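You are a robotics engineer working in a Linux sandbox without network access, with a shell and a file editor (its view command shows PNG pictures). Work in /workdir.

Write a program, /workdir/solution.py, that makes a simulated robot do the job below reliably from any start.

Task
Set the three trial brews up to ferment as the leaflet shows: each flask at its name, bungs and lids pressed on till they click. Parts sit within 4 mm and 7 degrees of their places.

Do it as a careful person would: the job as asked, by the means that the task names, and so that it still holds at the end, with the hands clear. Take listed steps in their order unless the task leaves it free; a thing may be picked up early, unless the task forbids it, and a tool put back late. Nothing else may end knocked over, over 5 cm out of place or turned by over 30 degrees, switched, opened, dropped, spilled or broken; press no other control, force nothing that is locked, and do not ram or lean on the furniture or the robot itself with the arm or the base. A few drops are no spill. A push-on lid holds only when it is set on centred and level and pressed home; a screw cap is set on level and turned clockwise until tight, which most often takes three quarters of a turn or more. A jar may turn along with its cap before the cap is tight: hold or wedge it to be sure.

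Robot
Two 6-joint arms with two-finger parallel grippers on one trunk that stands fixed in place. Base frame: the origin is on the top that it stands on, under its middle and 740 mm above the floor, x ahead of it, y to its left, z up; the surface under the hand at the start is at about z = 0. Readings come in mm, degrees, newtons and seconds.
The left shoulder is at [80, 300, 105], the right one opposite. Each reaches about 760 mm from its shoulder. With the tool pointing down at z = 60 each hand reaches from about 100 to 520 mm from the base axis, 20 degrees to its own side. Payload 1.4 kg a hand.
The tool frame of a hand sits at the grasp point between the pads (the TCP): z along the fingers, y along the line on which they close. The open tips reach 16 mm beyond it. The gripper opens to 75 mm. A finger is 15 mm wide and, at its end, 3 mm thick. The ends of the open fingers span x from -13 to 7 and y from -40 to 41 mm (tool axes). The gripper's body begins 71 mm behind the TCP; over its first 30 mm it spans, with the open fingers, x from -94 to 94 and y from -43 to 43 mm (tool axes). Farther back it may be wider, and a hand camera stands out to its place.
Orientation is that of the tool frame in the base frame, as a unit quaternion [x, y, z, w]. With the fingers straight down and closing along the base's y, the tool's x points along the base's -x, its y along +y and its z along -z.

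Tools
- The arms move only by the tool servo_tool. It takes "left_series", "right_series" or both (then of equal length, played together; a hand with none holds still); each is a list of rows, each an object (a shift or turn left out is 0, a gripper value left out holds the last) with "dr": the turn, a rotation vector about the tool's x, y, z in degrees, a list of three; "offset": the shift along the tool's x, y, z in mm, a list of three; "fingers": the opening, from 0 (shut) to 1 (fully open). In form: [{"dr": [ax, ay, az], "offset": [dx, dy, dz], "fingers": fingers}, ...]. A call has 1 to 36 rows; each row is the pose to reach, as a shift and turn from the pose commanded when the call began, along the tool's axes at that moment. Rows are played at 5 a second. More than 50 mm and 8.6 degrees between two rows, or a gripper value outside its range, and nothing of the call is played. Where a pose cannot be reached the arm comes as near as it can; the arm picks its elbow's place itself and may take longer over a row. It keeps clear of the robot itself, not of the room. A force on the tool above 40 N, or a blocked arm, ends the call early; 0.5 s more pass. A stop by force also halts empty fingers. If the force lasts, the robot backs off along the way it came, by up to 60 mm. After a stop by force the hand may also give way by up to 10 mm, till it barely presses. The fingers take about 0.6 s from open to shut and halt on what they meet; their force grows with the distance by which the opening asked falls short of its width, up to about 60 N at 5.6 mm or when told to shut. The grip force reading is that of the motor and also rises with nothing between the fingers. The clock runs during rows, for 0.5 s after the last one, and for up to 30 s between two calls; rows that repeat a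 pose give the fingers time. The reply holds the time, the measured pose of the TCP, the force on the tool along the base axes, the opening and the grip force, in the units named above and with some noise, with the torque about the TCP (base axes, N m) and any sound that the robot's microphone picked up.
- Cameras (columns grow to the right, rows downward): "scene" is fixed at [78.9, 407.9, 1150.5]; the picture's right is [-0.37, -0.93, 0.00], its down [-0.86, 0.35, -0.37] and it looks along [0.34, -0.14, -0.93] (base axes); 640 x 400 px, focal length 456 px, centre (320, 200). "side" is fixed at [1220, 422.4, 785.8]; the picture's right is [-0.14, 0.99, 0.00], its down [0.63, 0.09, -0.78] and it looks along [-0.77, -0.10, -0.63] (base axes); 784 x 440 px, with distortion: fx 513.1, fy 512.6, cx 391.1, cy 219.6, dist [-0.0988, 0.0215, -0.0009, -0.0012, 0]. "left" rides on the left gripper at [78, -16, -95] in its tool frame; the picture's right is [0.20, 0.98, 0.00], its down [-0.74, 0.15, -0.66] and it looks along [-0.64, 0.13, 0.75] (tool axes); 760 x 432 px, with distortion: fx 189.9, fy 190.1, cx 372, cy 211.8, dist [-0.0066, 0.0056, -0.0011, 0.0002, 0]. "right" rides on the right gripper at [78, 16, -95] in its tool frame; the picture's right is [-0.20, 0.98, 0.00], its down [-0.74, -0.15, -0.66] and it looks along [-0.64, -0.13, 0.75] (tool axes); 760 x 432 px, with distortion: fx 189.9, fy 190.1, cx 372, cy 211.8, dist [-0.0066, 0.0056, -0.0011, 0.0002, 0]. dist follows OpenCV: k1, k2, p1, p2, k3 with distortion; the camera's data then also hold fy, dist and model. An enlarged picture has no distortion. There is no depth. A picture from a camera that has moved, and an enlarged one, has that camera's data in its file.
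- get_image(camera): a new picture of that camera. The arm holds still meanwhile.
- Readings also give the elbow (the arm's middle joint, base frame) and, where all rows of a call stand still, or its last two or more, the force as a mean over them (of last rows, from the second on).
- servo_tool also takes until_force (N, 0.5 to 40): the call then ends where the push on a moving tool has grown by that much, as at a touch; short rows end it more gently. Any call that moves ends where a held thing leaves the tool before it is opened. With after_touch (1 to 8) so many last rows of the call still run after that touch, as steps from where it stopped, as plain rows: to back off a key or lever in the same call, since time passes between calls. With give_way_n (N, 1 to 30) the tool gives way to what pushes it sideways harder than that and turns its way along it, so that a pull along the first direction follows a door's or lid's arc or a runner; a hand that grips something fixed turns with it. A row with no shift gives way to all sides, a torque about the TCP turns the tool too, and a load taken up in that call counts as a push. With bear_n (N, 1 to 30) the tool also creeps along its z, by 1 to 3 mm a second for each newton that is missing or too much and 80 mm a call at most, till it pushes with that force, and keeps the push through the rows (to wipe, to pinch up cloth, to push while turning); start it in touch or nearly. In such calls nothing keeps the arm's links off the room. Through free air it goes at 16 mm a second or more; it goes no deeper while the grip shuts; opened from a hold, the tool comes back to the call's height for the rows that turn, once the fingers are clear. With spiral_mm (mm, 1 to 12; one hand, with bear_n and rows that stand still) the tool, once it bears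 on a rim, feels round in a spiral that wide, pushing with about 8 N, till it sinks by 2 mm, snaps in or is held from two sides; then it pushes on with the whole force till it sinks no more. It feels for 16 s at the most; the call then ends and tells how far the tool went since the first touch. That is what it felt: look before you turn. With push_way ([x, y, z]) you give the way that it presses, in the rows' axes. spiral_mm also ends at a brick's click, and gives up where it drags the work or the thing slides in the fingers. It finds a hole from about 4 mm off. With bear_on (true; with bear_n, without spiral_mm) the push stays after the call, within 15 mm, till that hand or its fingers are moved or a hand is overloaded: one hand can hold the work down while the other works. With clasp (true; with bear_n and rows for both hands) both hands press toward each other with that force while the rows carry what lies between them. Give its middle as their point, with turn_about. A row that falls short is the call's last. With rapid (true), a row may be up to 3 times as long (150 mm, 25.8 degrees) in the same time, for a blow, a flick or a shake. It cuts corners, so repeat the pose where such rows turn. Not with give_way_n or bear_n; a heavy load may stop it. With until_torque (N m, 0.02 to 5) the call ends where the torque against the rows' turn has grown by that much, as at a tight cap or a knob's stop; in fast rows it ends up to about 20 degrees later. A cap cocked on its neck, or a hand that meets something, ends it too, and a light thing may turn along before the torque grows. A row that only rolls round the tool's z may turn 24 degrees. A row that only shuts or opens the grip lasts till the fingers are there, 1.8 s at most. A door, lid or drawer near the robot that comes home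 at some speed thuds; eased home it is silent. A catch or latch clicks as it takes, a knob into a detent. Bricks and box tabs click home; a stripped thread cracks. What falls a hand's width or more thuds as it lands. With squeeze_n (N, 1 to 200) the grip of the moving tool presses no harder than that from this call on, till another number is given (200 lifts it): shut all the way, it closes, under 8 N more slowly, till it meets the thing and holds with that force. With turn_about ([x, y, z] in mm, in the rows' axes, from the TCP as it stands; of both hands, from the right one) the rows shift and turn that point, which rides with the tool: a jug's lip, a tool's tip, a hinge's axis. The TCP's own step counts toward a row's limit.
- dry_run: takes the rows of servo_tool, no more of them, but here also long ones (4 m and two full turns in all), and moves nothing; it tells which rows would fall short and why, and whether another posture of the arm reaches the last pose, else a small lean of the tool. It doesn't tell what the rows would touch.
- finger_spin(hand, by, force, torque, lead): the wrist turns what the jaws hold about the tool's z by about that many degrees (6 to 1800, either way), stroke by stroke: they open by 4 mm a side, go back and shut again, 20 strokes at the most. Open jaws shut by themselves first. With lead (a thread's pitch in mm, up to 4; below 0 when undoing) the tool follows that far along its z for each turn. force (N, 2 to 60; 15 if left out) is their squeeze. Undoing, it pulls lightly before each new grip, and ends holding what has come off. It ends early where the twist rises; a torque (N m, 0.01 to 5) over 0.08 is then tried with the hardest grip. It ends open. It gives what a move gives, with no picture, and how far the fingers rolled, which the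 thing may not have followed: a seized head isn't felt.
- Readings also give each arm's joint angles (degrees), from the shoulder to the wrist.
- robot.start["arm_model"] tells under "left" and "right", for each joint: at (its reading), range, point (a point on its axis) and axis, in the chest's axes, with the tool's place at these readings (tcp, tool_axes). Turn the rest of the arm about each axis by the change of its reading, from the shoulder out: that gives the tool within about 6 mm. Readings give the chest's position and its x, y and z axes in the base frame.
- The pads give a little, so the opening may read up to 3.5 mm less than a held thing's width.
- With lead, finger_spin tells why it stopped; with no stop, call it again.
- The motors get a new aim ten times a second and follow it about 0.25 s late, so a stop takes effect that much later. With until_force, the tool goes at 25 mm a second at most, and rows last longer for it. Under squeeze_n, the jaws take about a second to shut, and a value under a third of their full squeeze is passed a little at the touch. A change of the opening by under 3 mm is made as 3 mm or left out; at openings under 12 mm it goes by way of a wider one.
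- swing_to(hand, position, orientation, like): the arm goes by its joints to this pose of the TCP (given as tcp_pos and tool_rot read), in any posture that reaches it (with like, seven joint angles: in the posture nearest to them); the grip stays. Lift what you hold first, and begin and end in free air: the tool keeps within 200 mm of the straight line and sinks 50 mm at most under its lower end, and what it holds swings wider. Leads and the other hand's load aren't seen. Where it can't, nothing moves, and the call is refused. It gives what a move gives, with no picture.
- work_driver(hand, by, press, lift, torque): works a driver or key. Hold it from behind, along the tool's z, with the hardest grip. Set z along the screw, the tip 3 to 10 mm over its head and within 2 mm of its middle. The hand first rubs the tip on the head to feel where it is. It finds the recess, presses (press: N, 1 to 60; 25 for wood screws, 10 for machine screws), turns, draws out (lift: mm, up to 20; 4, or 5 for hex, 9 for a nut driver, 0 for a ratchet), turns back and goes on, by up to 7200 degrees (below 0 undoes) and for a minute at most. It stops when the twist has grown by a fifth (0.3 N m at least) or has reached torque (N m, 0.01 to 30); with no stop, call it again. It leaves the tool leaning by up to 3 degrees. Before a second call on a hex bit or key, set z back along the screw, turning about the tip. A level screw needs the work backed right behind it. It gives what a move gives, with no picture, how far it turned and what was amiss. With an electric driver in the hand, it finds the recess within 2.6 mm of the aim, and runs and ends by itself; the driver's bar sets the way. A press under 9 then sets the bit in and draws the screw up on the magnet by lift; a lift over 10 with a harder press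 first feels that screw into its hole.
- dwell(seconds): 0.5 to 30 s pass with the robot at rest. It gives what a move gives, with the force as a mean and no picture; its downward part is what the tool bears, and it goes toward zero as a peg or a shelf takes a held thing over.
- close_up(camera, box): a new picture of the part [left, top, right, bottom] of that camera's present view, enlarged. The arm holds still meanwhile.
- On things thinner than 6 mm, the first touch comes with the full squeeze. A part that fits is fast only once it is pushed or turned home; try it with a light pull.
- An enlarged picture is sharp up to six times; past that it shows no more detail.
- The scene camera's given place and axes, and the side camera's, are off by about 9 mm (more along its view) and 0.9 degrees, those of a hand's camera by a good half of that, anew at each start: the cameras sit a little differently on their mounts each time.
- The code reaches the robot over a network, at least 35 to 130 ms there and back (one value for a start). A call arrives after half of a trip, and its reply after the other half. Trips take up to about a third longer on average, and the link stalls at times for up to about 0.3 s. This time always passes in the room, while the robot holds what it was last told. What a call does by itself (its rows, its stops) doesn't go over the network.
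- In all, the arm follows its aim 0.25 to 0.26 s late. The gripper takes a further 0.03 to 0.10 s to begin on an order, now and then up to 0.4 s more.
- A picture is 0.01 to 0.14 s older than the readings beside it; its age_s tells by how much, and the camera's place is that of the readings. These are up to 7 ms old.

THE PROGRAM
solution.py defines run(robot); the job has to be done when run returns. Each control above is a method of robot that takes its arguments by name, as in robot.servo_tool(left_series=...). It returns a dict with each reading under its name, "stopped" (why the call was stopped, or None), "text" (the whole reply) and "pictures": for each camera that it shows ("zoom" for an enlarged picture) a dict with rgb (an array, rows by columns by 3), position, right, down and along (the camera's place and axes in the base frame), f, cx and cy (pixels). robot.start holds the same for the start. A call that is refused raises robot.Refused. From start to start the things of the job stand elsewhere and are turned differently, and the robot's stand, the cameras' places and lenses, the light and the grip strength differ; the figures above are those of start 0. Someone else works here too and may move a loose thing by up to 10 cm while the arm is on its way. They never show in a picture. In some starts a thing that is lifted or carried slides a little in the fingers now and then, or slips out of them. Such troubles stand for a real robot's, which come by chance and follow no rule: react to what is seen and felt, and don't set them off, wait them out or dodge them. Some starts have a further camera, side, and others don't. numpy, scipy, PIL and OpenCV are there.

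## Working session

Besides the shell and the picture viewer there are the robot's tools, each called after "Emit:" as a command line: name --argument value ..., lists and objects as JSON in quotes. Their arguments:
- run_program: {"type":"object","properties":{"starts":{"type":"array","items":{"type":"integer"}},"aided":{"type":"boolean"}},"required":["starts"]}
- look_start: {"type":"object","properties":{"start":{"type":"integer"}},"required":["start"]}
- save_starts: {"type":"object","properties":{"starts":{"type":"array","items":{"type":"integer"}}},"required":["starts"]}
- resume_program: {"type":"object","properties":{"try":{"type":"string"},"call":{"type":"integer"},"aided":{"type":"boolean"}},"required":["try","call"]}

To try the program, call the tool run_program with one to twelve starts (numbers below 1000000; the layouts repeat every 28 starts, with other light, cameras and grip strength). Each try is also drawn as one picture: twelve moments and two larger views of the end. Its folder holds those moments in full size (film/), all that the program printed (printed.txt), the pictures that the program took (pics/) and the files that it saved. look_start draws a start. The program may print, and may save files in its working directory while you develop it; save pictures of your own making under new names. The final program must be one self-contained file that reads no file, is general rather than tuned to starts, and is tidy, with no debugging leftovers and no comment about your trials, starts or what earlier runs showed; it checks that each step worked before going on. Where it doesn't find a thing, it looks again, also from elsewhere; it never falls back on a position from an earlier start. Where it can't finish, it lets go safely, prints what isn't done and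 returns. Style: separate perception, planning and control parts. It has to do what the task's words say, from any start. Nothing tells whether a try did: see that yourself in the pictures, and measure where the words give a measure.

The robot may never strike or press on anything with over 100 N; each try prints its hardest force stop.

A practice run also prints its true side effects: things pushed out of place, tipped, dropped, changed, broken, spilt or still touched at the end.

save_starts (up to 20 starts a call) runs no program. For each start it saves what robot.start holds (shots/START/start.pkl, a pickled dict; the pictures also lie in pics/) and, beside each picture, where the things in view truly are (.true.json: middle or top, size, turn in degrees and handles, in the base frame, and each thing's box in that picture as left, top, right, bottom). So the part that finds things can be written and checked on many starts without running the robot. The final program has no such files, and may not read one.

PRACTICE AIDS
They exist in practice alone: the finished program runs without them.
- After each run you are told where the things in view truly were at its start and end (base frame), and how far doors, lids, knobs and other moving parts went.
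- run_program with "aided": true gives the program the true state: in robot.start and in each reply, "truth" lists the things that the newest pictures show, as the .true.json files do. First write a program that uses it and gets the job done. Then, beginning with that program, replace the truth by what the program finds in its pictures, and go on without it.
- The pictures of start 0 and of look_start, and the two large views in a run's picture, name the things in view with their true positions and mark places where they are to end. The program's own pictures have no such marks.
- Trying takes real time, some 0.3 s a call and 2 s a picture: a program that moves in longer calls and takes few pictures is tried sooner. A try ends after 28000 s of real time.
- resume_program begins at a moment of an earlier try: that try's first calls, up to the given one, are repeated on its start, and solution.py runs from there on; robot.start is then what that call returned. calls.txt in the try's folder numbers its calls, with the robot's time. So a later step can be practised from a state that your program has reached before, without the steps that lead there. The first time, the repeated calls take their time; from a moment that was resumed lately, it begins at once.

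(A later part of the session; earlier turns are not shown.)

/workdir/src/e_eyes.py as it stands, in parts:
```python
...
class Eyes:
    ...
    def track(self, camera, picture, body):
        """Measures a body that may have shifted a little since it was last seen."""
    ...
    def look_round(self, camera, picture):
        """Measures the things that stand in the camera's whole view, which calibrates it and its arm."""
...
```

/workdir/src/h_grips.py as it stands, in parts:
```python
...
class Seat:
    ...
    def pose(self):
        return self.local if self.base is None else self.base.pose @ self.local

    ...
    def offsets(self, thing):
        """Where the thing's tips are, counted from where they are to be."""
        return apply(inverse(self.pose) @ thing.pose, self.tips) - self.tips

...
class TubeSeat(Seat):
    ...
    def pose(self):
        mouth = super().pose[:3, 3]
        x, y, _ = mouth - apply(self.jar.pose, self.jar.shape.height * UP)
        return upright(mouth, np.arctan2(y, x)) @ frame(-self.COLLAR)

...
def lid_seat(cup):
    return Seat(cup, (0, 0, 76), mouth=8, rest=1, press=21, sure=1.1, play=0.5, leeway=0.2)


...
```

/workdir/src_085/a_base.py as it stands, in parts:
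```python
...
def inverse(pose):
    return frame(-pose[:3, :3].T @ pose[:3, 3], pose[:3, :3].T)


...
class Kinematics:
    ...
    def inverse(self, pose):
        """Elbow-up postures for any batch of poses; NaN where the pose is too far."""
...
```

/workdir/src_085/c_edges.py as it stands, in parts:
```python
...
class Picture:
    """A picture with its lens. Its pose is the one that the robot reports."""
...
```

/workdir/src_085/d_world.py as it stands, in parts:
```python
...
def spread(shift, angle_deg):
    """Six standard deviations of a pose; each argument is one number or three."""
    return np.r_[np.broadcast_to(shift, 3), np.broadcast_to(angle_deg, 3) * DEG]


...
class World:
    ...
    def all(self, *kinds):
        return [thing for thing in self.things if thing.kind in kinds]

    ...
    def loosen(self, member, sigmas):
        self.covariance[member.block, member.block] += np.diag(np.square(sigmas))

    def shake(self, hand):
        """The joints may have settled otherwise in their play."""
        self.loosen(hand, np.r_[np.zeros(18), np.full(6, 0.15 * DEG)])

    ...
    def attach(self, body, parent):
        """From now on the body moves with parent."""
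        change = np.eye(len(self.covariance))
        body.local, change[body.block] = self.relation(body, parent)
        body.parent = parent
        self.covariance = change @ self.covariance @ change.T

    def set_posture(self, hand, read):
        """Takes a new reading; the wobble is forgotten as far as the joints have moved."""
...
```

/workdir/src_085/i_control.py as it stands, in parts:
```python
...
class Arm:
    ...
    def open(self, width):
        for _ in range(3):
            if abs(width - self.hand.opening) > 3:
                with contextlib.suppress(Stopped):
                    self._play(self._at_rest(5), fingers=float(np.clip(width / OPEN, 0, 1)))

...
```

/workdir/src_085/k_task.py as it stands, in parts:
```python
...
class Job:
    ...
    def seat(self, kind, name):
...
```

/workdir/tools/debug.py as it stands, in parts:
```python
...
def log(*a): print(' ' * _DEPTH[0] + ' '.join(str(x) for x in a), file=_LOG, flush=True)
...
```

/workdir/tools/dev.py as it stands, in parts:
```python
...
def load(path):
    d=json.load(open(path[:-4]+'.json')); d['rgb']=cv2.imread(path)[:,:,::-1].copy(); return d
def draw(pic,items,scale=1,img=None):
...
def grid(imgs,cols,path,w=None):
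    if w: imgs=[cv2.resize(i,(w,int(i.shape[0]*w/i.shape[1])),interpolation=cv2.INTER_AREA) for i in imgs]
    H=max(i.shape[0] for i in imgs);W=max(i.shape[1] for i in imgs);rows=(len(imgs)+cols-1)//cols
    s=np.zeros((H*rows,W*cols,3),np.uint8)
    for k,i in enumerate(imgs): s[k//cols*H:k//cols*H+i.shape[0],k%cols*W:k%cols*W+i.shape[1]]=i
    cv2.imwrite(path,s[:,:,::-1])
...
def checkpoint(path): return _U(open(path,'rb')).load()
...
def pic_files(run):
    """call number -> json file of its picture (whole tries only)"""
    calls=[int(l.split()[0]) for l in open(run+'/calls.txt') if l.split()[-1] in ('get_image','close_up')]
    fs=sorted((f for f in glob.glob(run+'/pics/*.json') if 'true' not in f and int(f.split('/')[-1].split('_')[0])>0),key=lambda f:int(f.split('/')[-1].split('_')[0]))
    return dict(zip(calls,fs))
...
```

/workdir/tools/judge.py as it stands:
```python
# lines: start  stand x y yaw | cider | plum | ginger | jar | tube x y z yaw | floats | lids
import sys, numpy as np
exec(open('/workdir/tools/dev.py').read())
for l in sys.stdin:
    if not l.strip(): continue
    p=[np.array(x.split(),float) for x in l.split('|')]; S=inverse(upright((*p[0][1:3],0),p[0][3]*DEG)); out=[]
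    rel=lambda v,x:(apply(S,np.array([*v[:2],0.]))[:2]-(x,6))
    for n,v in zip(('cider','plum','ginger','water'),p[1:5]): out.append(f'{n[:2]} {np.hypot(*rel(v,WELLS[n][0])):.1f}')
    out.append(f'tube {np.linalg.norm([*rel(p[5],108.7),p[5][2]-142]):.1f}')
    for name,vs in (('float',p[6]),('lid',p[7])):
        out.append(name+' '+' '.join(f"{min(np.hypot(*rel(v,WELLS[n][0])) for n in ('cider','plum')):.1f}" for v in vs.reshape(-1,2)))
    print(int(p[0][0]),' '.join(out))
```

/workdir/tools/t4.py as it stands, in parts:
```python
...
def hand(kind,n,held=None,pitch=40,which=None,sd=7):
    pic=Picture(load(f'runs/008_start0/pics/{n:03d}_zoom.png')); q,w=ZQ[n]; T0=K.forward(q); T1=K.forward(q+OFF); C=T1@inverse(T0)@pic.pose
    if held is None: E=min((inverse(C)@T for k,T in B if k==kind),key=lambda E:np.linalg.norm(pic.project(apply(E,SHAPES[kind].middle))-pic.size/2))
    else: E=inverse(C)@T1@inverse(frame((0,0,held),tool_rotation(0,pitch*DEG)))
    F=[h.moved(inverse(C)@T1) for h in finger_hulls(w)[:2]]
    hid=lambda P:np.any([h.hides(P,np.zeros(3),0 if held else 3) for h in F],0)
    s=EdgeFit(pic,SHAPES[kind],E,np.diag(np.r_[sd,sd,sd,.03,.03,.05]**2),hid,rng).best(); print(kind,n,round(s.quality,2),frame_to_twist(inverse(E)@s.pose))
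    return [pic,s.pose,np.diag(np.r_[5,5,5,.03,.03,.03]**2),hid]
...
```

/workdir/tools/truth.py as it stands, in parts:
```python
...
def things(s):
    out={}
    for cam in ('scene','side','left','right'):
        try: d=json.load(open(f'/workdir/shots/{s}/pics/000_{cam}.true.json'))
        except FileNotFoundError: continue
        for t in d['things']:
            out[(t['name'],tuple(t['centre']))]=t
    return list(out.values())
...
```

```bash
cd /workdir; python3 tools/judge.py <<'E'
227 403 304 -132|503 407|433 330|362 251|302 185|334 221 140|434 331 504 406|503 407 433 330
229 396 206 -130|491 314|425 231|357 151|300 82|331 119 140|492 313 427 231|491 313 426 231
230 388 223 -129|485 333|417 251|353 168|293 99|325 136 141|486 334 418 250|417 251 485 333
231 423 269 -139|536 357|455 291|375 222|308 163|344 194 140|538 357 456 291|537 357 455 290
234 447 267 -141|562 356|482 290|399 221|330 163|367 195 140|564 356 482 291|483 291 563 356
235 275 284 -89|277 428|279 322|283 220|282 128|282 177 142|278 426 278 322|278 322 278 428
236 428 236 -136|536 334|459 259|383 186|318 123|353 157 140|459 259 536 335|459 259 536 334
237 430 236 -129|523 345|457 263|393 183|335 111|366 150 142|523 345 459 263|458 263 522 345
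238 431 266 -135|537 363|464 287|388 217|323 153|358 187 141|538 363 464 288|538 363 465 288
240 436 269 -133|536 371|465 294|394 217|334 151|366 186 140|539 370 465 292|536 371 465 294
244 434 287 -117|503 413|457 318|409 228|369 145|390 189 142|458 318 503 413|504 413 458 318
246 432 242 -135|536 341|462 267|390 194|324 128|359 163 142|537 342 463 267|536 341 462 267
E
cut -c1-150 runs/087_start238/log.txt | grep -v "round\| bear \| miss " | awk '/placed 11/{f=1} f' | head -130
```

```text
227 ci 1.7 pl 1.3 gi 2.1 wa 1.8 tube 2.8 float 1.3 1.8 lid 1.7 1.3
229 ci 2.9 pl 2.2 gi 2.3 wa 1.7 tube 2.0 float 1.8 1.9 lid 2.8 1.8
230 ci 1.5 pl 1.1 gi 1.4 wa 2.1 tube 1.8 float 3.0 0.4 lid 1.1 1.5
231 ci 2.6 pl 2.1 gi 2.9 wa 2.0 tube 2.3 float 3.1 1.2 lid 2.7 2.2
234 ci 2.8 pl 2.5 gi 1.3 wa 1.8 tube 2.4 float 2.5 3.5 lid 3.7 2.5
235 ci 1.8 pl 2.5 gi 1.2 wa 2.0 tube 1.8 float 3.1 3.1 lid 3.1 1.2
236 ci 1.7 pl 2.0 gi 2.5 wa 2.9 tube 2.4 float 2.0 2.6 lid 2.0 1.7
237 ci 2.9 pl 2.9 gi 1.5 wa 2.3 tube 2.3 float 2.9 0.9 lid 1.9 3.9
238 ci 1.5 pl 3.1 gi 1.8 wa 2.8 tube 2.4 float 1.3 2.1 lid 1.3 2.5
240 ci 3.3 pl 2.7 gi 2.1 wa 0.9 tube 2.1 float 1.0 3.4 lid 3.3 2.7
244 ci 2.2 pl 2.0 gi 1.8 wa 1.2 tube 1.6 float 2.0 2.2 lid 1.3 2.0
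246 ci 2.9 pl 2.7 gi 2.2 wa 2.6 tube 2.1 float 2.5 1.8 lid 2.9 2.7
== checkpoint 615 placed 11 real 1316 wait 1233
[615 t720] place lid:pl lid:ci
 chose ('lid', 'plum') 1.01 [125.2  93.2]
 [615 t720] park R 1.22
 [615 t720] take L lid h-34/p35 on cup
  [622] left lid 85/87 at [126.1  91.9  -0.5] tilt 0.1
  [625] left lid 74/75 at [126.2  91.8  -0.5] tilt 0.1
  [626] shut 40.3 32.3
  [627] left lid 78/78 at [ 5.8  0.7 19.2] tilt 0.3 w 40.3
  [629] left lid 80/80 at [ 5.7  0.7 19.3] tilt 0.2 w 40.3
 [629 t741] put L on cup
  leaving 0.88 h-4/p34
  [633] left lid 73/73 off [-40.1 -55.6  38.3] tilt [ 2.  -0.8] w 40.3
  [636] side cup 95/95, lid 74/84 off [-3.  -2.5 30.6] tilt [ 3.1 -0.2] w 40.3
  [637] left cup 82/83, lid 67/72 off [-2.2 -1.1 31.5] tilt [ 1.3 -0.2] w 40.3
  [639] left cup 80/80, lid 67/71 off [ 1.3  0.2 21.5] tilt [-0.2 -0.1] w 40.3
  [639 t751] _lower L on cup h-4/p34
   [641] left cup 73/72, lid 71/73 off [ 0.6  0.3 11.2] tilt [ 0.2 -0.2] w 40.3
   [643] left cup 71/83, lid 71/71 off [-4.  -0.3  5.8] tilt [-0.4 -0.2] w 40.3
   [644] press 6.3 [466.4 298.3 249.4] F [-3.6, -1.2, 3.1]
   [645] left cup 72/80, lid 71/71 off [-4.  -0.   6.1] tilt [ 2.4 -0.1] w 40.3
   [646] press 8.4 [468.7 297.  250.7] F [-5.1, 1.1, 3.3]
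   [647] left cup 83/83, lid 73/73 off [-2.7 -0.1  5.6] tilt [3.2 0.7] w 40.3
   [648] press 9.5 [470.  299.5 250.1] F [-3.1, -0.3, 6.2]
   [649] left cup 76/76, lid 74/74 off [-2.4  0.2  5.6] tilt [3.8 1.1] w 40.3
  [652] left cup 51/82, lid 72/73 off [ 0.5  1.6 27.9] tilt [-0.2 -0.1] w 40.3
  [654] left cup 79/80, lid 73/73 off [ 2.   0.7 20.6] tilt [0.6 0.1] w 40.3
  [656] left cup 79/80, lid 72/72 off [ 2.9 -1.1 16.2] tilt [0.7 0.2] w 40.3
  [658] left cup 77/71, lid 71/71 off [ 3.3  0.9 14.5] tilt [ 0.3 -0. ] w 40.3
  [660] left cup 80/80, lid 72/72 off [ 4.  -2.2 14.9] tilt [ 0.1 -0.1] w 40.3
  [662] left cup 78/69, lid 71/71 off [ 2.6  1.1 15.6] tilt [ 0.4 -0.1] w 40.3
  [662 t777] _lower L on cup h-4/p34
   [664] left cup 66/77, lid 72/72 off [-3.   0.9 13.1] tilt [-0.3 -0.3] w 40.3
   [666] left cup 77/78, lid 71/71 off [-0.3  0.1 11.9] tilt [-0.7  0.3] w 40.3
  [668] left cup 52/79, lid 73/74 off [ 1.6  0.  26. ] tilt [0.9 0.2] w 40.3
  [670] left cup 79/78, lid 72/73 off [-0.6  1.8 20.3] tilt [0.4 0.1] w 40.3
  [672] left cup 78/70, lid 72/72 off [ 0.  -1.5 16.7] tilt [ 0.4 -0.3] w 40.3
  [674] left cup 70/78, lid 71/71 off [-6.4  0.1 18.4] tilt [-0.4  0. ] w 40.3
  [676] left cup 76/76, lid 73/72 off [ 1.3 -0.6 15.5] tilt [3.1 0.3] w 40.3
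  [678] left cup 75/76, lid 72/72 off [ 0.8  1.2 17.1] tilt [2.5 0.6] w 40.3
  [678 t796] _lower L on cup h-4/p34
   [680] left cup 75/76, lid 73/73 off [ 0.2  1.5 10.7] tilt [2.2 0.3] w 40.3
   [682] left cup 76/67, lid 73/73 off [ 0.4  1.1 10.9] tilt [0.8 0.3] w 40.3
  [684] left cup 51/79, lid 74/74 off [ 5.4  1.5 25.5] tilt [3.2 0.4] w 40.3
  [686] left cup 77/78, lid 72/73 off [-0.6  0.5 21.2] tilt [0.8 0. ] w 40.3
  [688] left cup 70/77, lid 72/72 off [ 1.1  1.2 13.9] tilt [0.7 0.2] w 40.3
  [690] left cup 72/77, lid 72/72 off [-0.4 -3.  15.1] tilt [ 0.9 -0.3] w 40.3
  [692] left cup 73/77, lid 72/72 off [ 1.1 -0.4 15.1] tilt [1.4 0.2] w 40.3
  [692 t813] _lower L on cup h-4/p34
   [694] left cup 74/71, lid 71/71 off [ 1.9 -0.  10.2] tilt [1.1 0.3] w 40.3
   [696] left cup 76/77, lid 71/71 off [ 2.6 -0.  10.7] tilt [-0.2  0.1] w 40.3
  [698] left cup 54/81, lid 74/74 off [ 4.5  0.4 27.6] tilt [2.1 0.1] w 40.3
  [700] left cup 79/79, lid 73/73 off [ 3.1  0.3 21.6] tilt [ 0.6 -0. ] w 40.3
  [702] left cup 77/71, lid 71/71 off [ 4.   0.2 14.5] tilt [ 0.7 -0.2] w 40.3
  [702 t825] _lower L on cup h-4/p34
   [704] left cup 66/80, lid 73/73 off [-0.2 -0.5 11.7] tilt [ 0.  -0.2] w 40.3
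   [706] left cup 64/68, lid 72/71 off [ 2.8 -0.1 11.8] tilt [-0.6 -0. ] w 40.3
  [708] left cup 52/80, lid 73/73 off [ 0.4  0.4 25.7] tilt [0.8 0.1] w 40.3
  [710] left cup 79/80, lid 72/72 off [-2.7 -1.2 21.2] tilt [0.4 0.1] w 40.3
  [712] left cup 69/77, lid 73/73 off [-7.8 -1.1 18. ] tilt [-0.1  0. ] w 40.3
  [714] left cup 75/75, lid 72/72 off [-0.6  1.3 16.5] tilt [3.3 0.6] w 40.3
  [716] left cup 78/78, lid 73/73 off [-1.3  2.  16.2] tilt [2.6 0.5] w 40.3
  [718] left cup 77/77, lid 72/72 off [-0.8 -0.4 17.3] tilt [2.6 0.4] w 40.3
  [718 t844] _lower L on cup h-4/p34
   [720] left cup 76/84, lid 73/73 off [-0.9 -0.3 10.4] tilt [2.6 0.5] w 40.3
   [722] left cup 78/78, lid 73/73 off [-1.  -0.2 11. ] tilt [0.5 0.5] w 40.3
  FAIL put the lid catches on the way in
 [723 t850] recover the lid catches on the way in
 [723 t850] put L on cup
  leaving 0.54 h-3/p34
  [726] left lid 70/71 off [ 1.4  0.1 29.7] tilt [3.  0.2] w 40.3
  [729] side cup 20/95, lid 71/83 off [ 4.1  2.6 30.5] tilt [5.8 0.6] w 40.3
  [730] left cup 24/79, lid 68/73 off [ 4.6 -0.1 28. ] tilt [4.4 1. ] w 40.3
  [732] left cup 81/81, lid 68/71 off [ 0.6  2.1 22.7] tilt [-0.1 -0.1] w 40.3
  [734] left cup 70/78, lid 69/70 off [-5.1 -3.1 17.3] tilt [-0.  -0.2] w 40.3
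  [736] left cup 73/74, lid 70/71 off [ 4.6  1.2 15.7] tilt [3.2 0.3] w 40.3
  [738] left cup 75/76, lid 71/72 off [ 0.8 -0.2 15.2] tilt [2.3 0.1] w 40.3
  [740] left cup 79/79, lid 71/71 off [ 1.  -0.2 14. ] tilt [2.7 0.5] w 40.3
  [740 t866] _lower L on cup h-3/p34
   [742] left cup 77/76, lid 72/73 off [ 2.2  0.2 11.1] tilt [1.9 0.5] w 40.3
   [744] left cup 80/62, lid 72/70 off [ 2.9  0.2 11.1] tilt [0.4 0.2] w 40.3
  [746] left cup 56/82, lid 72/72 off [ 5.8  0.7 26.4] tilt [3.  0.4] w 40.3
  [748] left cup 80/81, lid 71/72 off [ 1.8  1.3 22.7] tilt [ 0.7 -0.3] w 40.3
  [750] left cup 74/79, lid 72/72 off [ 1.6  1.  13.4] tilt [0.7 0. ] w 40.3
  [752] left cup 79/72, lid 72/72 off [ 3.4 -1.5 14.7] tilt [ 1. -0.] w 40.3
  [754] left cup 77/75, lid 72/72 off [ 3.   0.3 13.9] tilt [0.7 0.2] w 40.3
  [754 t883] _lower L on cup h-3/p34
   [756] left cup 67/80, lid 73/73 off [-2.4  0.2 11.4] tilt [ 0.1 -0.2] w 40.3
   [758] left cup 77/78, lid 71/71 off [-1.2  0.  11.9] tilt [-0.1  0. ] w 40.3
  [760] left cup 54/79, lid 72/70 off [ 1.8 -0.1 25.4] tilt [1.3 0. ] w 40.3
  [762] left cup 79/79, lid 72/72 off [-1.   1.5 21.1] tilt [ 0.6 -0.2] w 40.3
  [764] left cup 79/74, lid 72/72 off [-0.8  0.8 15.8] tilt [ 0.2 -0.2] w 40.3
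  [766] left cup 67/79, lid 72/72 off [-5.9 -2.8 17.8] tilt [0.  0.2] w 40.3
  [768] left cup 74/77, lid 72/72 off [ 2.6  2.4 15.8] tilt [3.  0.3] w 40.3
  [770] left cup 76/76, lid 72/72 off [-0.7 -2.4 16.5] tilt [2.1 0.8] w 40.3
  [772] left cup 78/78, lid 72/72 off [ 0.1 -0.7 16.7] tilt [2.5 0.4] w 40.3
  [772 t904] _lower L on cup h-3/p34
   [774] left cup 78/79, lid 74/74 off [ 0.2  0.  10.2] tilt [2.2 0.3] w 40.3
   [776] left cup 77/71, lid 72/72 off [ 0.5  0.1 10.7] tilt [0.9 0.5] w 40.3
  [778] left cup 57/81, lid 72/72 off [ 6.5  0.9 25.4] tilt [3.3 0.6] w 40.3
  [780] left cup 67/80, lid 72/72 off [ 1.2  0.6 20.8] tilt [ 0.8 -0.1] w 40.3
  [780 t913] _lower L on cup h-3/p34
   [782] left cup 70/79, lid 72/72 off [-5.3 -0.9 15.5] tilt [ 0.3 -0.1] w 40.3
   [784] left cup 82/83, lid 73/73 off [-1.8 -0.4  5.7] tilt [ 0.5 -0. ] w 40.3
   [785] press 6.3 [467.3 298.2 249. ] F [-2.8, -0.5, 2.5]
   [786] left cup 80/82, lid 73/73 off [-2.  -0.4  5.5] tilt [1.9 0. ] w 40.3
   [787] press 8.4 [468.4 297.1 249.3] F [-2.7, 0.3, 5.9]
   [788] left cup 83/84, lid 71/72 off [-1.7 -0.1  5.5] tilt [2.7 0.6] w 40.3
   [789] press 9.5 [469.1 298.5 249.3] F [-4.0, -0.8, 5.8]
   [790] left cup 79/81, lid 74/74 off [-1.7 -0.   5.7] tilt [3.2 0.2] w 40.3
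  [793] left cup 64/80, lid 72/72 off [ 0.8 -0.  24.6] tilt [ 1.4 -0.1] w 40.3
  [795] left cup 80/81, lid 71/72 off [ 2.7 -0.9 21.2] tilt [ 0.8 -0.1] w 40.3
  [797] left cup 71/75, lid 71/71 off [ 2.7  0.3 15.3] tilt [ 0.6 -0.3] w 40.3
  [799] left cup 75/70, lid 72/72 off [ 5. -1. 13.] tilt [0.8 0. ] w 40.3
  [801] left cup 79/79, lid 70/70 off [ 5.5 -0.1 16.3] tilt [0.7 0. ] w 40.3
  [803] left cup 78/70, lid 71/71 off [ 5.3  0.8 13.7] tilt [ 0.7 -0.1] w 40.3
  [805] left cup 80/80, lid 72/72 off [ 4.   1.8 15.2] tilt [ 0.6 -0.1] w 40.3
  [807] left cup 78/71, lid 70/70 off [ 3.6 -1.4 14.2] tilt [0.5 0. ] w 40.3
  [807 t944] _lower L on cup h-3/p34
   [809] left cup 67/80, lid 72/72 off [-0.5 -1.7 11.9] tilt [-0.  -0.1] w 40.3
   [811] left cup 80/80, lid 69/69 off [ 5.3  0.  11.3] tilt [-0.6  0.2] w 40.3
  [813] left cup 59/79, lid 73/74 off [-0.2  1.4 25.5] tilt [ 1.2 -0.2] w 40.3
  [815] left cup 77/78, lid 74/74 off [-3.   0.6 20.5] tilt [ 0.7 -0.1] w 40.3
  [817] left cup 73/79, lid 73/73 off [-3.3 -1.2 15.3] tilt [ 0.3 -0.2] w 40.3
  [819] left cup 71/78, lid 73/72 off [-2.   0.3 15.2] tilt [ 0.7 -0.2] w 40.3
  [819 t958] _lower L on cup h-3/p34
   [821] left cup 68/80, lid 73/73 off [-4.5 -0.5 11.5] tilt [-0.  -0.1] w 40.3
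   [823] left cup 81/81, lid 72/72 off [-2.3  0.1  5.4] tilt [0.6 0. ] w 40.3
   [824] press 6.3 [466.9 298.  250.1] F [-2.2, -0.4, 4.7]
   [825] left cup 80/81, lid 71/71 off [-2.2 -0.1  5.5] tilt [1.6 0. ] w 40.3
```

```bash
cd /workdir; cat > /tmp/p.py <<'E'
exec(open('tools/dev.py').read())
run='runs/087_start238'; F=pic_files(run)
grid([load(F[n][:-5]+'.png')['rgb'] for n in (636,639,641,643,672,674,680,682,729)],3,'/tmp/a.png',520)
E
python3 /tmp/p.py; cut -c1-150 runs/087_start238/log.txt | grep -v "round\| bear \| miss " | awk '/\[895/{f=1} f' | head -75
```

```text
[895 t1042] recover the lid catches on the way in
leaving 0.88 h29/p34
[895 t1042] put L on bench
 leaving 0.88 h29/p34
 [899] left lid 79/79 off [ 17.4 -37.5  97.4] tilt [-0.4 -0.5] w 40.0
 [902] side lid 74/81 off [-6.1 -1.6 34.1] tilt [ 3.  -0.2] w 40.0
 [903] left lid 73/76 off [-2.6  0.7 33.4] tilt [ 0.2 -0.4] w 40.0
 [905] left lid 72/72 off [-0.9  2.  14.4] tilt [0.3 0. ] w 40.0
 [905 t1052] _lower L on bench h29/p34
  [907] left lid 68/68 off [1.2 0.1 7.8] tilt [0.1 0.1] w 40.0
  [909] left lid 54/58 off [ 0.1  0.3 -0.4] tilt [-0.  0.] w 40.0
  [910] press 2.0 [363.9 493.2  18.8] F [0.2, -0.5, 2.1]
  [911] left lid 57/58 off [ 0.2  2.  -0.5] tilt [-0.1 -0. ] w 40.0
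 [911 t1057] _let_go L on bench h29/p34
[913 t1061] confirm L lid on bench
 [915] left lid 85/85 at [370.1 496.4  -1.4] tilt 0.4
[915 t1064] place lid:pl lid:ci
 chose ('lid', 'plum') 1.18 [370.4 496.5]
 [915 t1064] park R 1.22
 [915 t1064] take L lid h30/p35 on cup
  [920] left lid 86/86 at [370.2 497.2  -0.7] tilt 0.4
  [923] left lid 70/70 at [370.1 497.1  -0.7] tilt 0.5
  [925] left lid 69/69 at [370.1 497.   -0.6] tilt 0.5
  [926] shut 40.0 31.8
  [927] left lid 66/66 at [ 8.3  0.6 16.8] tilt 1.1 w 40.0
  [929] left lid 75/75 at [ 8.1  0.7 17. ] tilt 0.5 w 40.0
 [929 t1079] put L on cup
  leaving 0.98 h1/p34
  [933] left lid 74/75 off [-2.7 69.  38. ] tilt [ 0.6 -0.4] w 40.0
  [936] side cup 95/94, lid 68/79 off [-3.8  0.1 28.8] tilt [ 3.6 -0.4] w 40.0
  [937] left cup 83/83, lid 71/72 off [-3.   1.7 29.8] tilt [ 1.8 -0.7] w 40.0
  [939] left cup 80/82, lid 72/73 off [ 0.7 -0.6 20.3] tilt [ 0.4 -0.2] w 40.0
  [939 t1089] _lower L on cup h1/p34
   [941] left cup 71/76, lid 72/72 off [ 0.3 -0.2 10.3] tilt [ 0.4 -0.3] w 40.0
   [943] left cup 71/81, lid 72/73 off [-4.9 -0.8  6. ] tilt [-0.3 -0.3] w 40.0
   [944] press 6.3 [467.8 297.8 248.9] F [-4.5, -2.2, 1.4]
   [945] left cup 73/83, lid 72/72 off [-6.2 -0.6  6.7] tilt [1.4 0.1] w 40.0
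   [946] press 8.4 [473.1 298.3 248.1] F [-7.3, 0.4, 2.7]
   [947] left cup 80/82, lid 72/72 off [-0.7  0.1  3.2] tilt [5.3 0.6] w 40.0
  [947 t1097] _fasten L on cup 
   [948] press 8.4 [474.  298.  248.7] F [0.4, 0.4, 11.1]
   [949] left cup 76/80, lid 71/73 off [-0.   0.3  3. ] tilt [5.4 0.1] w 40.0
   [950] press 14.7 [473.4 299.7 247.8] F [-0.2, -0.8, 14.5]
   [951] left cup 77/85, lid 72/73 off [-4.5 -0.4  6.2] tilt [4.8 0.3] w 40.0
   !! 952 ['heard: snap']
   [952] press 19.9 [476.8 298.3 246.9] F [-2.0, -0.6, 13.4]
   [953] left cup 80/78, lid 72/73 off [-2.3 -0.4  3.8] tilt [8.4 0.2] w 40.0
  [953 t1104] _let_go L on cup h1/p34
 [955 t1107] confirm L lid on cup
  FAIL glide the arm can't reach there
  [957] left cup 63/66, lid 74/74 at [-8.  -1.2 76.8] tilt 0.1
  [958] side cup 17/88, lid 11/79 at [-1.5 -0.5 75.8] tilt 0.6
== checkpoint 958 placed 12 real 2142 wait 2019
[958 t1110] place lid:ci
 chose ('lid', 'cider') 0.5 [ 49.5 122.8]
 [958 t1110] park R 1.22
 [958 t1110] take L lid h-170/p45 on cup
  [964] left lid 81/82 at [ 49.1 123.6  -0.4] tilt 0.1
  [967] left lid 66/68 at [ 49.1 123.7  -0.4] tilt 0.1
  [968] shut 40.6 31.0
  [969] left lid 67/67 at [11.8 -0.1 14.2] tilt 0.9 w 40.6
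  [971] left lid 74/74 at [11.3  0.1 14.8] tilt 0.3 w 40.3
 [971 t1130] put L on cup
  leaving 0.94 h9/p44
  [975] left lid 65/65 off [ -4.9 -84.4  41.9] tilt [-1.5 -0.2] w 40.3
  [978] side cup 94/94, lid 75/53 off [-0.1  0.2 28.7] tilt [ 0.7 -0.4] w 40.3
  [979] left cup 82/82, lid 59/59 off [-0.1  0.2 28.8] tilt [ 0.8 -0.5] w 40.3
  [981] left cup 80/81, lid 63/62 off [ 0.8  0.5 20.8] tilt [ 0.5 -0.5] w 40.3
  [981 t1144] _lower L on cup h9/p44
   [983] left cup 70/73, lid 67/66 off [ 0.2  0.3 10.6] tilt [ 0.6 -0.4] w 40.3
   [985] left cup 76/76, lid 66/66 off [1.1 0.1 1.8] tilt [ 0.1 -0.2] w 40.3
   [987] press 6.3 [539.5 371.5 249.1] F [-1.5, 0.7, 4.9]
   [988] left cup 74/74, lid 65/65 off [ 0.2 -0.1  2.1] tilt [ 0.1 -0.4] w 40.3
  [988 t1151] _fasten L on cup 
   [990] press 8.4 [538.9 373.6 249.9] F [1.9, 0.5, 9.9]
```

View /tmp/a.png

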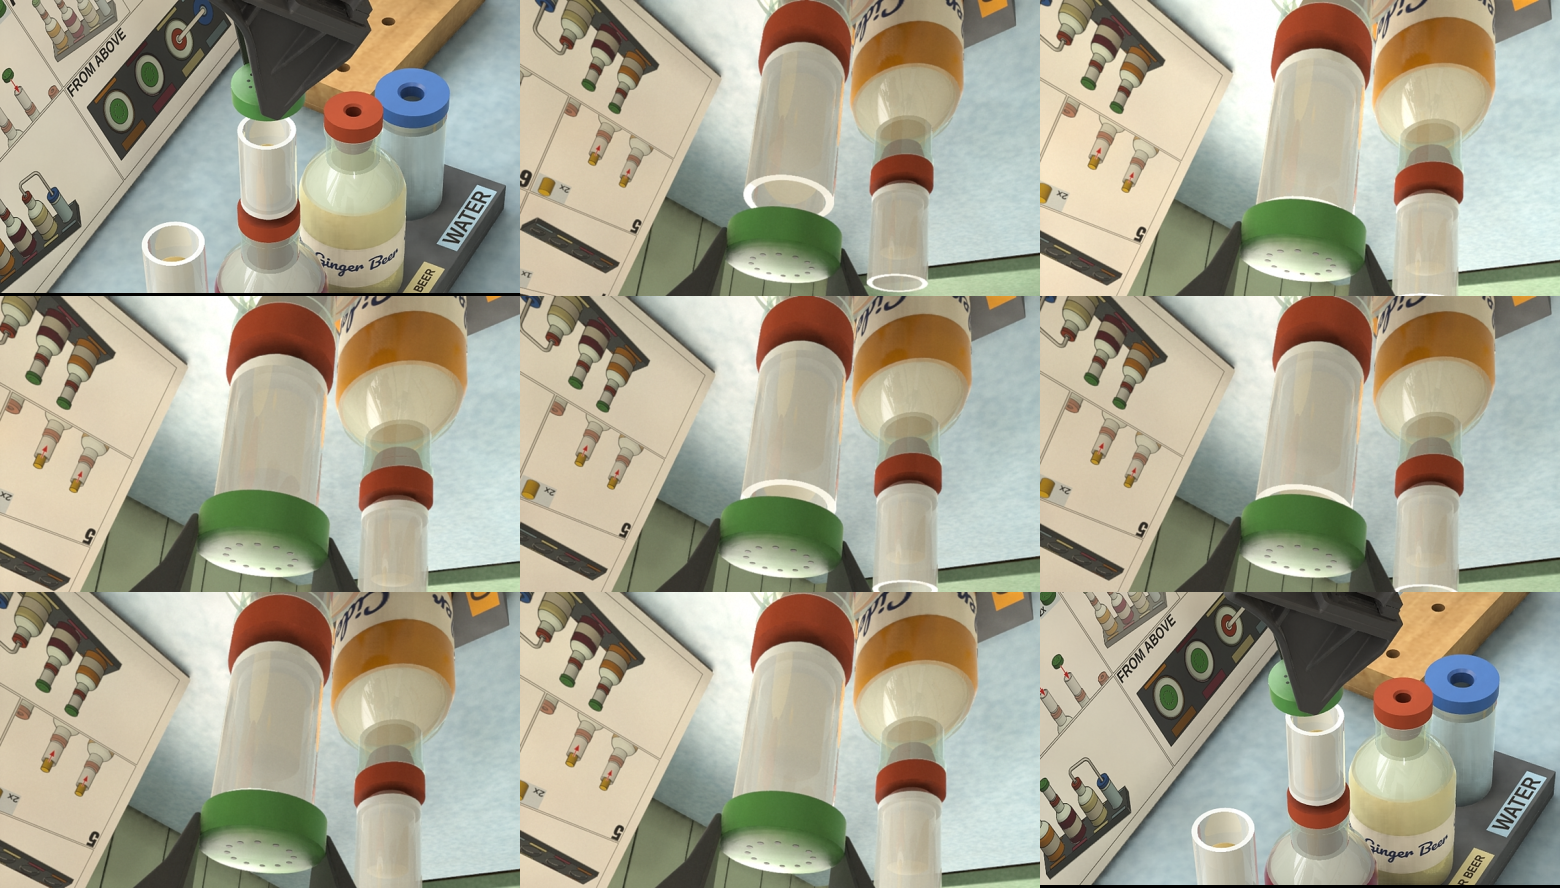

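```bash
cd /workdir; cat src/c_edges.py; sed -n '/^def lid_shape/,/^TINTED/p' src/b_shapes.py; sed -n '/^MATERIALS/,/^}/p' src/b_shapes.py; grep -n "MATERIALS" src/*
```

```text
# ======================================================================================
# PERCEPTION: fitting a shape's edges to a picture
# ======================================================================================

class Picture:
    """A picture with its lens. Its pose is the one that the robot reports."""

    def __init__(self, data, balance=np.ones(3)):
        self.rgb = np.asarray(data["rgb"], np.float32) * np.float32(balance)
        self.size = np.array(self.rgb.shape[1::-1])
        self.focal = np.array([data["f"], data.get("fy", data["f"])], float)
        self.centre = np.array([data["cx"], data["cy"]], float) - 0.5
        self.distortion = data.get("dist")
        axes = np.array([data["right"], data["down"], data["along"]], float).T
        self.pose = frame(data["position"], Rotation.from_matrix(axes).as_matrix())

    def project(self, points):
        """Pixels of points given in the camera's axes."""
        depth = np.maximum(points[..., 2], 1.0)
        x, y = np.clip(points[..., 0] / depth, -4, 4), np.clip(points[..., 1] / depth, -4, 4)
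        if self.distortion is not None:
            k1, k2, p1, p2, k3 = self.distortion
            r = np.minimum(x * x + y * y, 6.0)
            gain = 1 + r * (k1 + r * (k2 + r * k3))
            x, y = (x * gain + 2 * p1 * x * y + p2 * (r + 2 * x * x),
                    y * gain + 2 * p2 * x * y + p1 * (r + 2 * y * y))
        return np.stack([x, y], -1) * self.focal + self.centre

    def contains(self, points, border=3):
        pixels = self.project(points)
        return (points[..., 2] > 15) & (pixels > border).all(-1) & (pixels < self.size - 1 - border).all(-1)

    def colours(self, pixels, image=None):
        flat = np.float32(pixels).reshape(-1, pixels.shape[-2], 2)
        image = self.rgb if image is None else image
        rows = [cv2.remap(image, flat[i:i + 30000], None, cv2.INTER_LINEAR, borderMode=cv2.BORDER_REPLICATE)
                for i in range(0, len(flat), 30000)]
        return np.concatenate(rows).reshape(pixels.shape[:-1] + image.shape[2:])


def chroma(rgb):
    red, green, blue = rgb[..., 0], rgb[..., 1], rgb[..., 2]
    return np.stack([red - green, (red + green) / 2 - blue], -1) / (red + green + blue + 20)[..., None]


MATERIAL_CHROMA = chroma(np.array([m[0] for m in MATERIALS.values()], float))
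MATERIAL_SPREAD, MATERIAL_PALE = np.array([m[1:] for m in MATERIALS.values()]).T


def likeness(rgb, material):
    """From 0 to 1: how well colours suit a material, in any brightness."""
    hue, want = chroma(rgb), MATERIAL_CHROMA[material]
    share = (hue * want).sum(-1) / ((want * want).sum(-1) + 1e-9)
    miss = hue - np.clip(share, MATERIAL_PALE[material], 1.5)[..., None] * want
    return 1 / (1 + ((miss * miss).sum(-1) / MATERIAL_SPREAD[material] ** 2) ** 2)


class Profiles:
    """The edges that a picture has across each sample of an outline, and how the pose moves them."""

    def __init__(self, picture, outline, pose, spread, widest):
        """pose: the thing in the camera's axes; spread: a root of that pose's covariance."""
        points = apply(pose, outline.points)
        pixels = picture.project(points)
        slopes = np.stack([picture.project(points + 0.05 * axis) - pixels for axis in pose[:3, :3].T], -1) / 0.05
        tangents = unit(np.einsum("nij,nj->ni", slopes, outline.tangents))
        normals = tangents[:, ::-1] * (-1, 1)
        normals *= np.where(np.einsum("ni,nij,nj->n", normals, slopes, outline.inward) < 0, -1, 1)[:, None]
        shifts = np.einsum("ni,nij->nj", normals, slopes)
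        self.pixels, self.normals = pixels, normals
        self.jacobian = np.c_[shifts, np.cross(outline.points, shifts)]
        self.scale = np.median(np.linalg.norm(slopes, 2, axis=(1, 2)))       # pixels per mm
        self.sigma = np.linalg.norm(self.jacobian @ spread, axis=1)
        self.reach = int(np.clip(3.3 * np.percentile(self.sigma, 85) + 5, 6, widest))
        self.grain = float(np.clip(0.22 * self.scale, 0.7, 1.6))
        self._find_edges(picture, outline, tangents)

    def _find_edges(self, picture, outline, tangents):
        gap = int(round(2.2 * self.grain))
        steps = np.arange(-self.reach - gap, self.reach + gap + 1.0)
        lines = self.pixels[:, None] + steps[:, None] * self.normals[:, None]
        beside = np.linspace(-1, 1, 5) * np.clip(0.7 * self.scale, 1, 4)
        strips = np.mean([picture.colours(lines + b * tangents[:, None]) for b in beside], axis=0)
        slope = np.linalg.norm(gaussian_filter1d(strips, self.grain, axis=1, order=1), axis=2) * 2.5 * self.grain
        smooth = gaussian_filter1d(strips, 0.7 * self.grain, axis=1)
        inner, outer = smooth[:, 2 * gap:], smooth[:, :-2 * gap]
        count = slope.shape[1]
        left, middle, right = (slope[:, gap + k:count - gap + k] for k in (-1, 0, 1))
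        peak = (middle > left) & (middle >= right) & (middle > 3)
        self.offsets = steps[gap:-gap] + np.where(peak, (left - right) / (2 * (left - 2 * middle + right) - 1e-6), 0)
        own, other = outline.inner[:, None], outline.outer[:, None]
        suits = likeness(inner, own) * np.where(other == ANY, 1, 0.2 + 0.8 * likeness(outer, other))
        stands_out = np.where((other == ANY) & (MATERIAL_PALE[own] > 0.4) & (own != ANY),
                              1 - 0.75 * likeness(outer, own), 1)
        contrast = middle ** 2 / (middle ** 2 + np.where(own == ANY, 9.0, 12.0) ** 2)
        inside = ((lines[:, gap:-gap] > gap) & (lines[:, gap:-gap] < picture.size - 1 - gap)).all(-1)
        self.strength = peak * inside * contrast * suits * stands_out

    def scores(self, moves, width):
        """How well each row of edge shifts meets edges, judged at a width in pixels."""
        heat = np.zeros_like(self.strength)
        for k in range(-int(2.5 * width), int(2.5 * width) + 1):
            heat = np.maximum(heat, np.roll(self.strength, k, axis=1) * np.exp(-0.5 * (k / width) ** 2))
        heat[:, [0, -1]] = 0
        columns = np.clip(np.rint(moves).astype(int) + self.reach, 0, 2 * self.reach)
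        return np.log(0.15 + heat)[np.arange(len(heat)), columns].mean(1)

    def nearest(self, moves, width):
        """The best edge near each shifted sample: its offset and its weight."""
        weights = self.strength * np.exp(-0.5 * ((self.offsets - moves[:, None]) / width) ** 2)
        rows, best = np.arange(len(moves)), weights.argmax(1)
        return self.offsets[rows, best], weights[rows, best]


class Sighting:
    """A thing's pose in a camera's axes as the picture alone has it: pose, twist and information."""

    def __init__(self, pose, twist, information, quality, count):
        self.pose, self.twist, self.information = pose, twist, information
        self.quality, self.count = quality, count


class EdgeFit:
    """Looks for a shape near an expected pose, within that pose's covariance."""

    EVIDENCE = 40.0      # how many independent edge samples a thing is worth
    FEWEST = 14

    def __init__(self, picture, shape, expected, covariance, hidden, rng):
        """hidden(points) tells which points, in the camera's axes, lie behind something else."""
        self.picture, self.shape, self.expected, self.hidden, self.rng = picture, shape, expected, hidden, rng
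        values, vectors = np.linalg.eigh(covariance)
        self.spread = vectors * np.sqrt(np.maximum(values, 1e-12))

    def pose_at(self, guess):
        return self.expected @ twist_to_frame(self.spread @ guess)

    def profiles(self, guess, widest):
        pose = self.pose_at(guess)
        outline = self.shape.outline(inverse(pose)[:3, 3])
        outline = outline.pick(outline.seen & self.picture.contains(apply(pose, outline.points)))
        if len(outline.points) >= self.FEWEST:
            outline = outline.pick(~self.hidden(apply(pose, outline.points)))
        if len(outline.points) < self.FEWEST:
            return None
        return Profiles(self.picture, outline, pose, self.spread, widest)

    def search(self, profiles):
        """A few distinct guesses at which many edges meet."""
        effect = profiles.jacobian @ self.spread
        guesses = np.vstack([np.zeros(6), 1.3 * self.rng.standard_normal((3000, 6))])
        width = max(0.3 * np.median(profiles.sigma), profiles.grain)
        gram = effect.T @ effect / len(effect)
        while True:
            scores = self.EVIDENCE * profiles.scores(guesses @ effect.T, width) - 0.5 * (guesses ** 2).sum(1)
            leaders = self._distinct(guesses[np.argsort(-scores)[:300]], effect, width, 12)
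            if width <= profiles.grain:
                return self._distinct(leaders, effect, 3 * width, 4)
            scatter = np.linalg.cholesky(np.linalg.inv(3 * gram / width ** 2 + 3 * np.eye(6)))
            guesses = np.repeat(leaders, 120, axis=0)
            guesses = np.vstack([leaders, guesses + self.rng.standard_normal(guesses.shape) @ scatter.T])
            width = max(0.6 * width, profiles.grain)

    @staticmethod
    def _distinct(guesses, effect, apart, most):
        moves, kept = guesses @ effect.T, []
        free = np.ones(len(guesses), bool)
        while free.any() and len(kept) < most:
            kept.append(int(np.argmax(free)))
            free &= np.sqrt(((moves - moves[kept[-1]]) ** 2).mean(1)) > apart
        return guesses[kept]

    def refine(self, guess):
        """Pulls a guess onto the edges near it; gives its score and the sighting."""
        for widths in ((4, 3, 2), (2, 1.5, 1.2, 1.2)):
            profiles = self.profiles(guess, 16)
            if profiles is None:
                return -np.inf, None
            effect, origin = profiles.jacobian @ self.spread, guess
            noise = np.hypot(0.35, 0.12 * profiles.scale)
            for width in widths:
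                offsets, found = profiles.nearest(effect @ (guess - origin), width * profiles.grain)
                weights = found * min(1, self.EVIDENCE / max(found.sum(), 1)) / noise ** 2
                gram = (effect.T * weights) @ effect
                guess = np.linalg.solve(gram + np.eye(6), (effect.T * weights) @ offsets + gram @ origin)
        information = (profiles.jacobian.T * weights) @ profiles.jacobian
        twist = np.linalg.lstsq(information, (profiles.jacobian.T * weights) @ offsets, rcond=1e-9)[0]
        score = self.EVIDENCE * np.log(0.15 + found).mean() - 0.5 * guess @ guess
        return score, Sighting(self.pose_at(origin), twist, information, found.mean(), len(found))

    def best(self):
        profiles = self.profiles(np.zeros(6), 150)
        if profiles is None:
            return None
        return max((self.refine(guess) for guess in self.search(profiles)), key=lambda fit: fit[0])[1]


def lid_shape(side):
    return Shape([Lathe([(0, 0, "green", ""), (21.3, 0, side, "o|"), (21.3, 11.5, "green", "o"),
                         (0, 11.5, "green", "")], step=2.5)],
                 [round_hull([(21.3, 0), (21.3, 11.5)])])


def stand_shape():
    pieces = [Block((400, 110, STAND_TOP), "dark")]
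    for name, (x, _, _) in WELLS.items():
        pieces += [Patch((x, -43.6, STAND_TOP), (35.1, 8.2), name), Patch((x, 50, STAND_TOP), (34.2, 3.6), name)]
    return Shape(pieces, [box_hull((-200, -55, 0), (200, 55, STAND_TOP))])


def leaflet_shape():
    card = Block((420, 193, 265), "paper", top_width=6)
    return Shape([card], [card.hull])


SHAPES = {
    "stand": stand_shape(),
    **{name: flask_shape(name) for name in BREWS},
    "water": Shape([Lathe([(0, 0, "any", ""), (25.1, 0, "any", ""), (25.1, 8, "any", "|"), (25.1, 92, "any", ""),
                           (25.1, 104, "blue", ""), (26, 104, "blue", "o|"), (26, 115, "blue", "o"),
                           (10.4, 115, "blue", "o"), (8, 112.6, "blue", "")])],
                   [round_hull([(26, 0), (26, 115)])]),
    "bung": Shape([Lathe([(0, 0, "red", ""), (11.8, 0, "red", "o|"), (13.8, 7.5, "red", "|"), (13.8, 16, "red", ""),
                          (19, 16, "red", "o|"), (19, 28, "red", "o"), (6.6, 28, "red", "o"), (5.2, 26.6, "red", "")],
                         step=2.5)],
                  [round_hull([(12, 0), (14, 16)]), round_hull([(19, 16), (19, 28)])]),
    "float": Shape([Lathe([(0, 0, "yellow", ""), (10.5, 0, "yellow", "o|"), (10.5, 29, "yellow", "o"),
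                           (0, 30.2, "yellow", "")], step=2.0)],
                   [round_hull([(10.5, 0), (10.5, 30)])]),
    "lid": lid_shape("green"),
    "cup": Shape([Lathe([(0, 0, "white", ""), (3.2, 0, "white", "o|"), (4.8, 3.5, "white", "|"), (4.8, 22, "white", ""),
                         (11, 22, "any", "|"), (17, 28, "white", "o|"), (17, 84, "white", "o"),
                         (14, 84, "white", "o"), (14, 30, "white", "")])],
                 [round_hull([(4.8, 0), (4.8, 22)]), round_hull([(11, 22), (17, 28), (17, 84)])]),
    "holder": Shape([Block((200, 70, 32), "wood"),
                     Lathe([(0, 32, "wood", ""), (11, 32, "wood", "|"), (11, 70, "wood", "o"), (6, 70, "wood", "")],
                           TUBE_SEAT[:2])],
                    [box_hull((-100, -35, 0), (100, 35, 32)), round_hull([(11, 32), (11, 70)], TUBE_SEAT[:2])]),
    "tube": Shape([Pipe(4.8, TUBE_SPAN, 161, 16.5, 122),
                   Lathe([(0, 96, "white", ""), (3.2, 96, "white", "o|"), (4.8, 100, "white", "|"),
                          (4.8, 116, "white", ""), (8, 116, "white", "o|"), (8, 120, "white", "o"),
                          (4.8, 120, "white", "")], (TUBE_SPAN, 0))],
                  [round_hull([(5, 0), (5, 160)]), box_hull((-5, -5, 154), (TUBE_SPAN + 5, 5, 166)),
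                   round_hull([(5, 96), (8, 118), (5, 160)], (TUBE_SPAN, 0))]),
    "leaflet": leaflet_shape(),
}
TINTED_LID = lid_shape("olive")
MATERIALS = {
    "any": ((128, 128, 128), 9.0, 1.0),
    "sheen": ((128, 128, 128), 9.0, 1.0),
    "table": ((135, 160, 178), 0.035, 0.3),
    "red": ((165, 62, 44), 0.06, 0.6),
    "yellow": ((210, 178, 42), 0.06, 0.45),
    "green": ((66, 138, 66), 0.06, 0.45),
    "olive": ((60, 84, 28), 0.07, 0.5),
    "blue": ((70, 108, 185), 0.05, 0.6),
    "cider": ((195, 128, 30), 0.06, 0.5),
    "plum": ((112, 32, 56), 0.07, 0.45),
    "ginger": ((192, 186, 138), 0.035, 0.5),
    "water": ((160, 192, 215), 0.04, 0.3),
    "paper": ((214, 208, 188), 0.035, 0.2),
    "white": ((179, 187, 191), 0.05, 0.0),
    "wood": ((178, 134, 76), 0.045, 0.6),
    "dark": ((78, 80, 84), 0.05, 0.0),
}
src/b_shapes.py:6:MATERIALS = {
src/b_shapes.py:24:MATERIAL_INDEX = {name: i for i, name in enumerate(MATERIALS)}
src/c_edges.py:46:MATERIAL_CHROMA = chroma(np.array([m[0] for m in MATERIALS.values()], float))
src/c_edges.py:47:MATERIAL_SPREAD, MATERIAL_PALE = np.array([m[1:] for m in MATERIALS.values()]).T
src/e_eyes.py:236:        bench = np.array(MATERIALS["table"][0], float)
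```

```bash
cd /workdir; cat > /tmp/rep.py <<'E'
exec(open('tools/dev.py').read())
import re
class Replay:
    """feeds the logged pictures and postures of a try through the present perception"""
    def __init__(s,run,ck,side='left'):
        s.run=run; s.J=checkpoint(f'{run}/ck_{ck}.pkl'); s.W=s.J.world; s.E=s.J.eyes; s.hand=s.W.hands[side]; s.n=ck
        s.M={m['n']:m for m in pickle.load(open(run+'/moves.pkl','rb'))}; s.F=pic_files(run); s.L={}
        for l in open(run+'/log.txt'):
            m=re.match(r' *\[(\d+)\] (.*)',l)
            if m: s.L.setdefault(int(m[1]),[]).append(m[2])
        s.E.take=lambda camera,box=None: s.pic(camera)
    def pic(s,camera): return Picture(load(s.F[s.n][:-5]+'.png'),camera.balance)
    def go(s,upto,things,show=None):
        while s.n<upto:
            s.n+=1
            if s.n in s.M:
                m=s.M[s.n]; h=s.W.hands[m['side']]; h.command=m['cmds'][-1]; s.W.set_posture(h,m['read'])
            for l in s.L.get(s.n,[]):
                w=l.split()
                if w[0]=='shut':
                    s.hand.opening=float(w[1]); t=min((t for t in things.values()),key=lambda t:np.linalg.norm(t.pose[:3,3]-s.hand.pose[:3,3])); s.W.attach(t,s.hand); s.W.loosen(t,spread((1.5,1.5,.7),(1,1,3)))
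                elif w[0] in('press','bear'): s.W.shake(s.hand)
                elif w[0]=='round': c=s.E.cameras[w[1]]; s.E.look_round(c,s.pic(c))
                elif w[0] in s.E.cameras:
                    c=s.E.cameras[w[0]]; p=s.pic(c); bs=[things[k] for k in re.findall(r'([a-z]+)(?: NO)? [\d-]+/',l) if k in things]
                    r=[s.E.track(c,p,b) for b in bs]
                    if show: show(s,c,p,bs,r,l)
E
cat > /tmp/q.py <<'E'
exec(open('/tmp/rep.py').read())
R=Replay('runs/087_start238',615); J=R.J
lid=min(R.W.all('lid'),key=lambda t:np.linalg.norm(t.pose[:2,3]-(125,93))); cup=J.placed['cup','plum']; seat=lid_seat(cup); R.hand.opening=68.6
ims={}
def show(s,c,p,bs,r,l):
    print(s.n,c.kind,r,'lid',lid.local[:3,3],'cup',cup.local[:3,3],np.degrees(cup.pose[:2,2]),'off',seat.offsets(lid)[0],np.degrees(lid.pose[:2,2]))
    ims[s.n]=draw(p,[(b.shape,inverse(c.pose)@b.pose,(255,0,255)) for b in (lid,cup)],2)
R.go(649,{'lid':lid,'cup':cup},show)
pickle.dump(ims,open('/tmp/ims.pkl','wb'))
def crop(i,box): h,w=i.shape[:2]; return cv2.resize(i[int(box[1]*h):int(box[3]*h),int(box[0]*w):int(box[2]*w)],(520,760))
grid([crop(ims[n],(.33,.0,.72,1)) for n in (636,639,643)],3,'/tmp/a.png')
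E
python3 /tmp/q.py
```

```text
622 left [True] lid [126.11  91.87  -0.45] cup [0.16 0.22 6.14] [-0.05 -0.2 ] off [-327.32 -225.86 -228.82] [-0.   -0.14]
625 left [True] lid [126.12  91.81  -0.47] cup [0.15 0.22 6.14] [-0.04 -0.2 ] off [-327.3  -225.89 -228.85] [-0.02 -0.12]
627 left [True] lid [ 5.76  0.66 19.16] cup [0.15 0.22 6.14] [-0.04 -0.2 ] off [-326.65 -225.74 -228.8 ] [-0.33  0.11]
629 left [True] lid [ 5.67  0.66 19.25] cup [0.15 0.22 6.14] [-0.04 -0.2 ] off [-325.43 -224.56 -199.06] [-0.15 -0.04]
633 left [True] lid [ 5.59  0.67 19.27] cup [0.13 0.36 6.13] [-0.04 -0.2 ] off [-43.34 -53.08  38.62] [ 1.86 -0.99]
636 side [True, True] lid [ 7.52 -1.06 16.58] cup [0.32 0.4  6.13] [ 0.01 -0.16] off [-2.92 -1.83 31.1 ] [ 3.09 -0.41]
637 left [True, True] lid [ 6.91  0.25 17.03] cup [0.35 0.04 6.06] [ 0.05 -0.23] off [-2.28 -0.88 31.5 ] [ 1.21 -0.32]
639 left [True, True] lid [ 6.71  0.37 17.42] cup [0.35 0.03 6.06] [ 0.07 -0.23] off [ 1.34  0.27 21.51] [-0.29  0.  ]
641 left [True, True] lid [ 6.54  0.43 17.71] cup [0.39 0.07 6.02] [ 0.17 -0.17] off [ 0.55  0.28 11.25] [ 0.11 -0.11]
643 left [True, True] lid [ 6.42  0.47 17.95] cup [-2.54  1.47  5.47] [1.87 0.19] off [-4.12 -0.2   5.58] [-0.47 -0.13]
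645 left [True, True] lid [ 6.35  0.49 18.1 ] cup [-2.94  1.61  5.26] [2.28 0.31] off [-3.9   0.1   5.96] [ 2.45 -0.14]
647 left [True, True] lid [ 6.29  0.51 18.23] cup [-2.78  1.7   5.23] [2.83 0.5 ] off [-2.78 -0.14  5.79] [3.18 0.57]
649 left [True, True] lid [ 6.24  0.53 18.33] cup [-2.91  1.77  5.15] [3.09 0.63] off [-2.74  0.42  6.03] [3.86 0.62]
```

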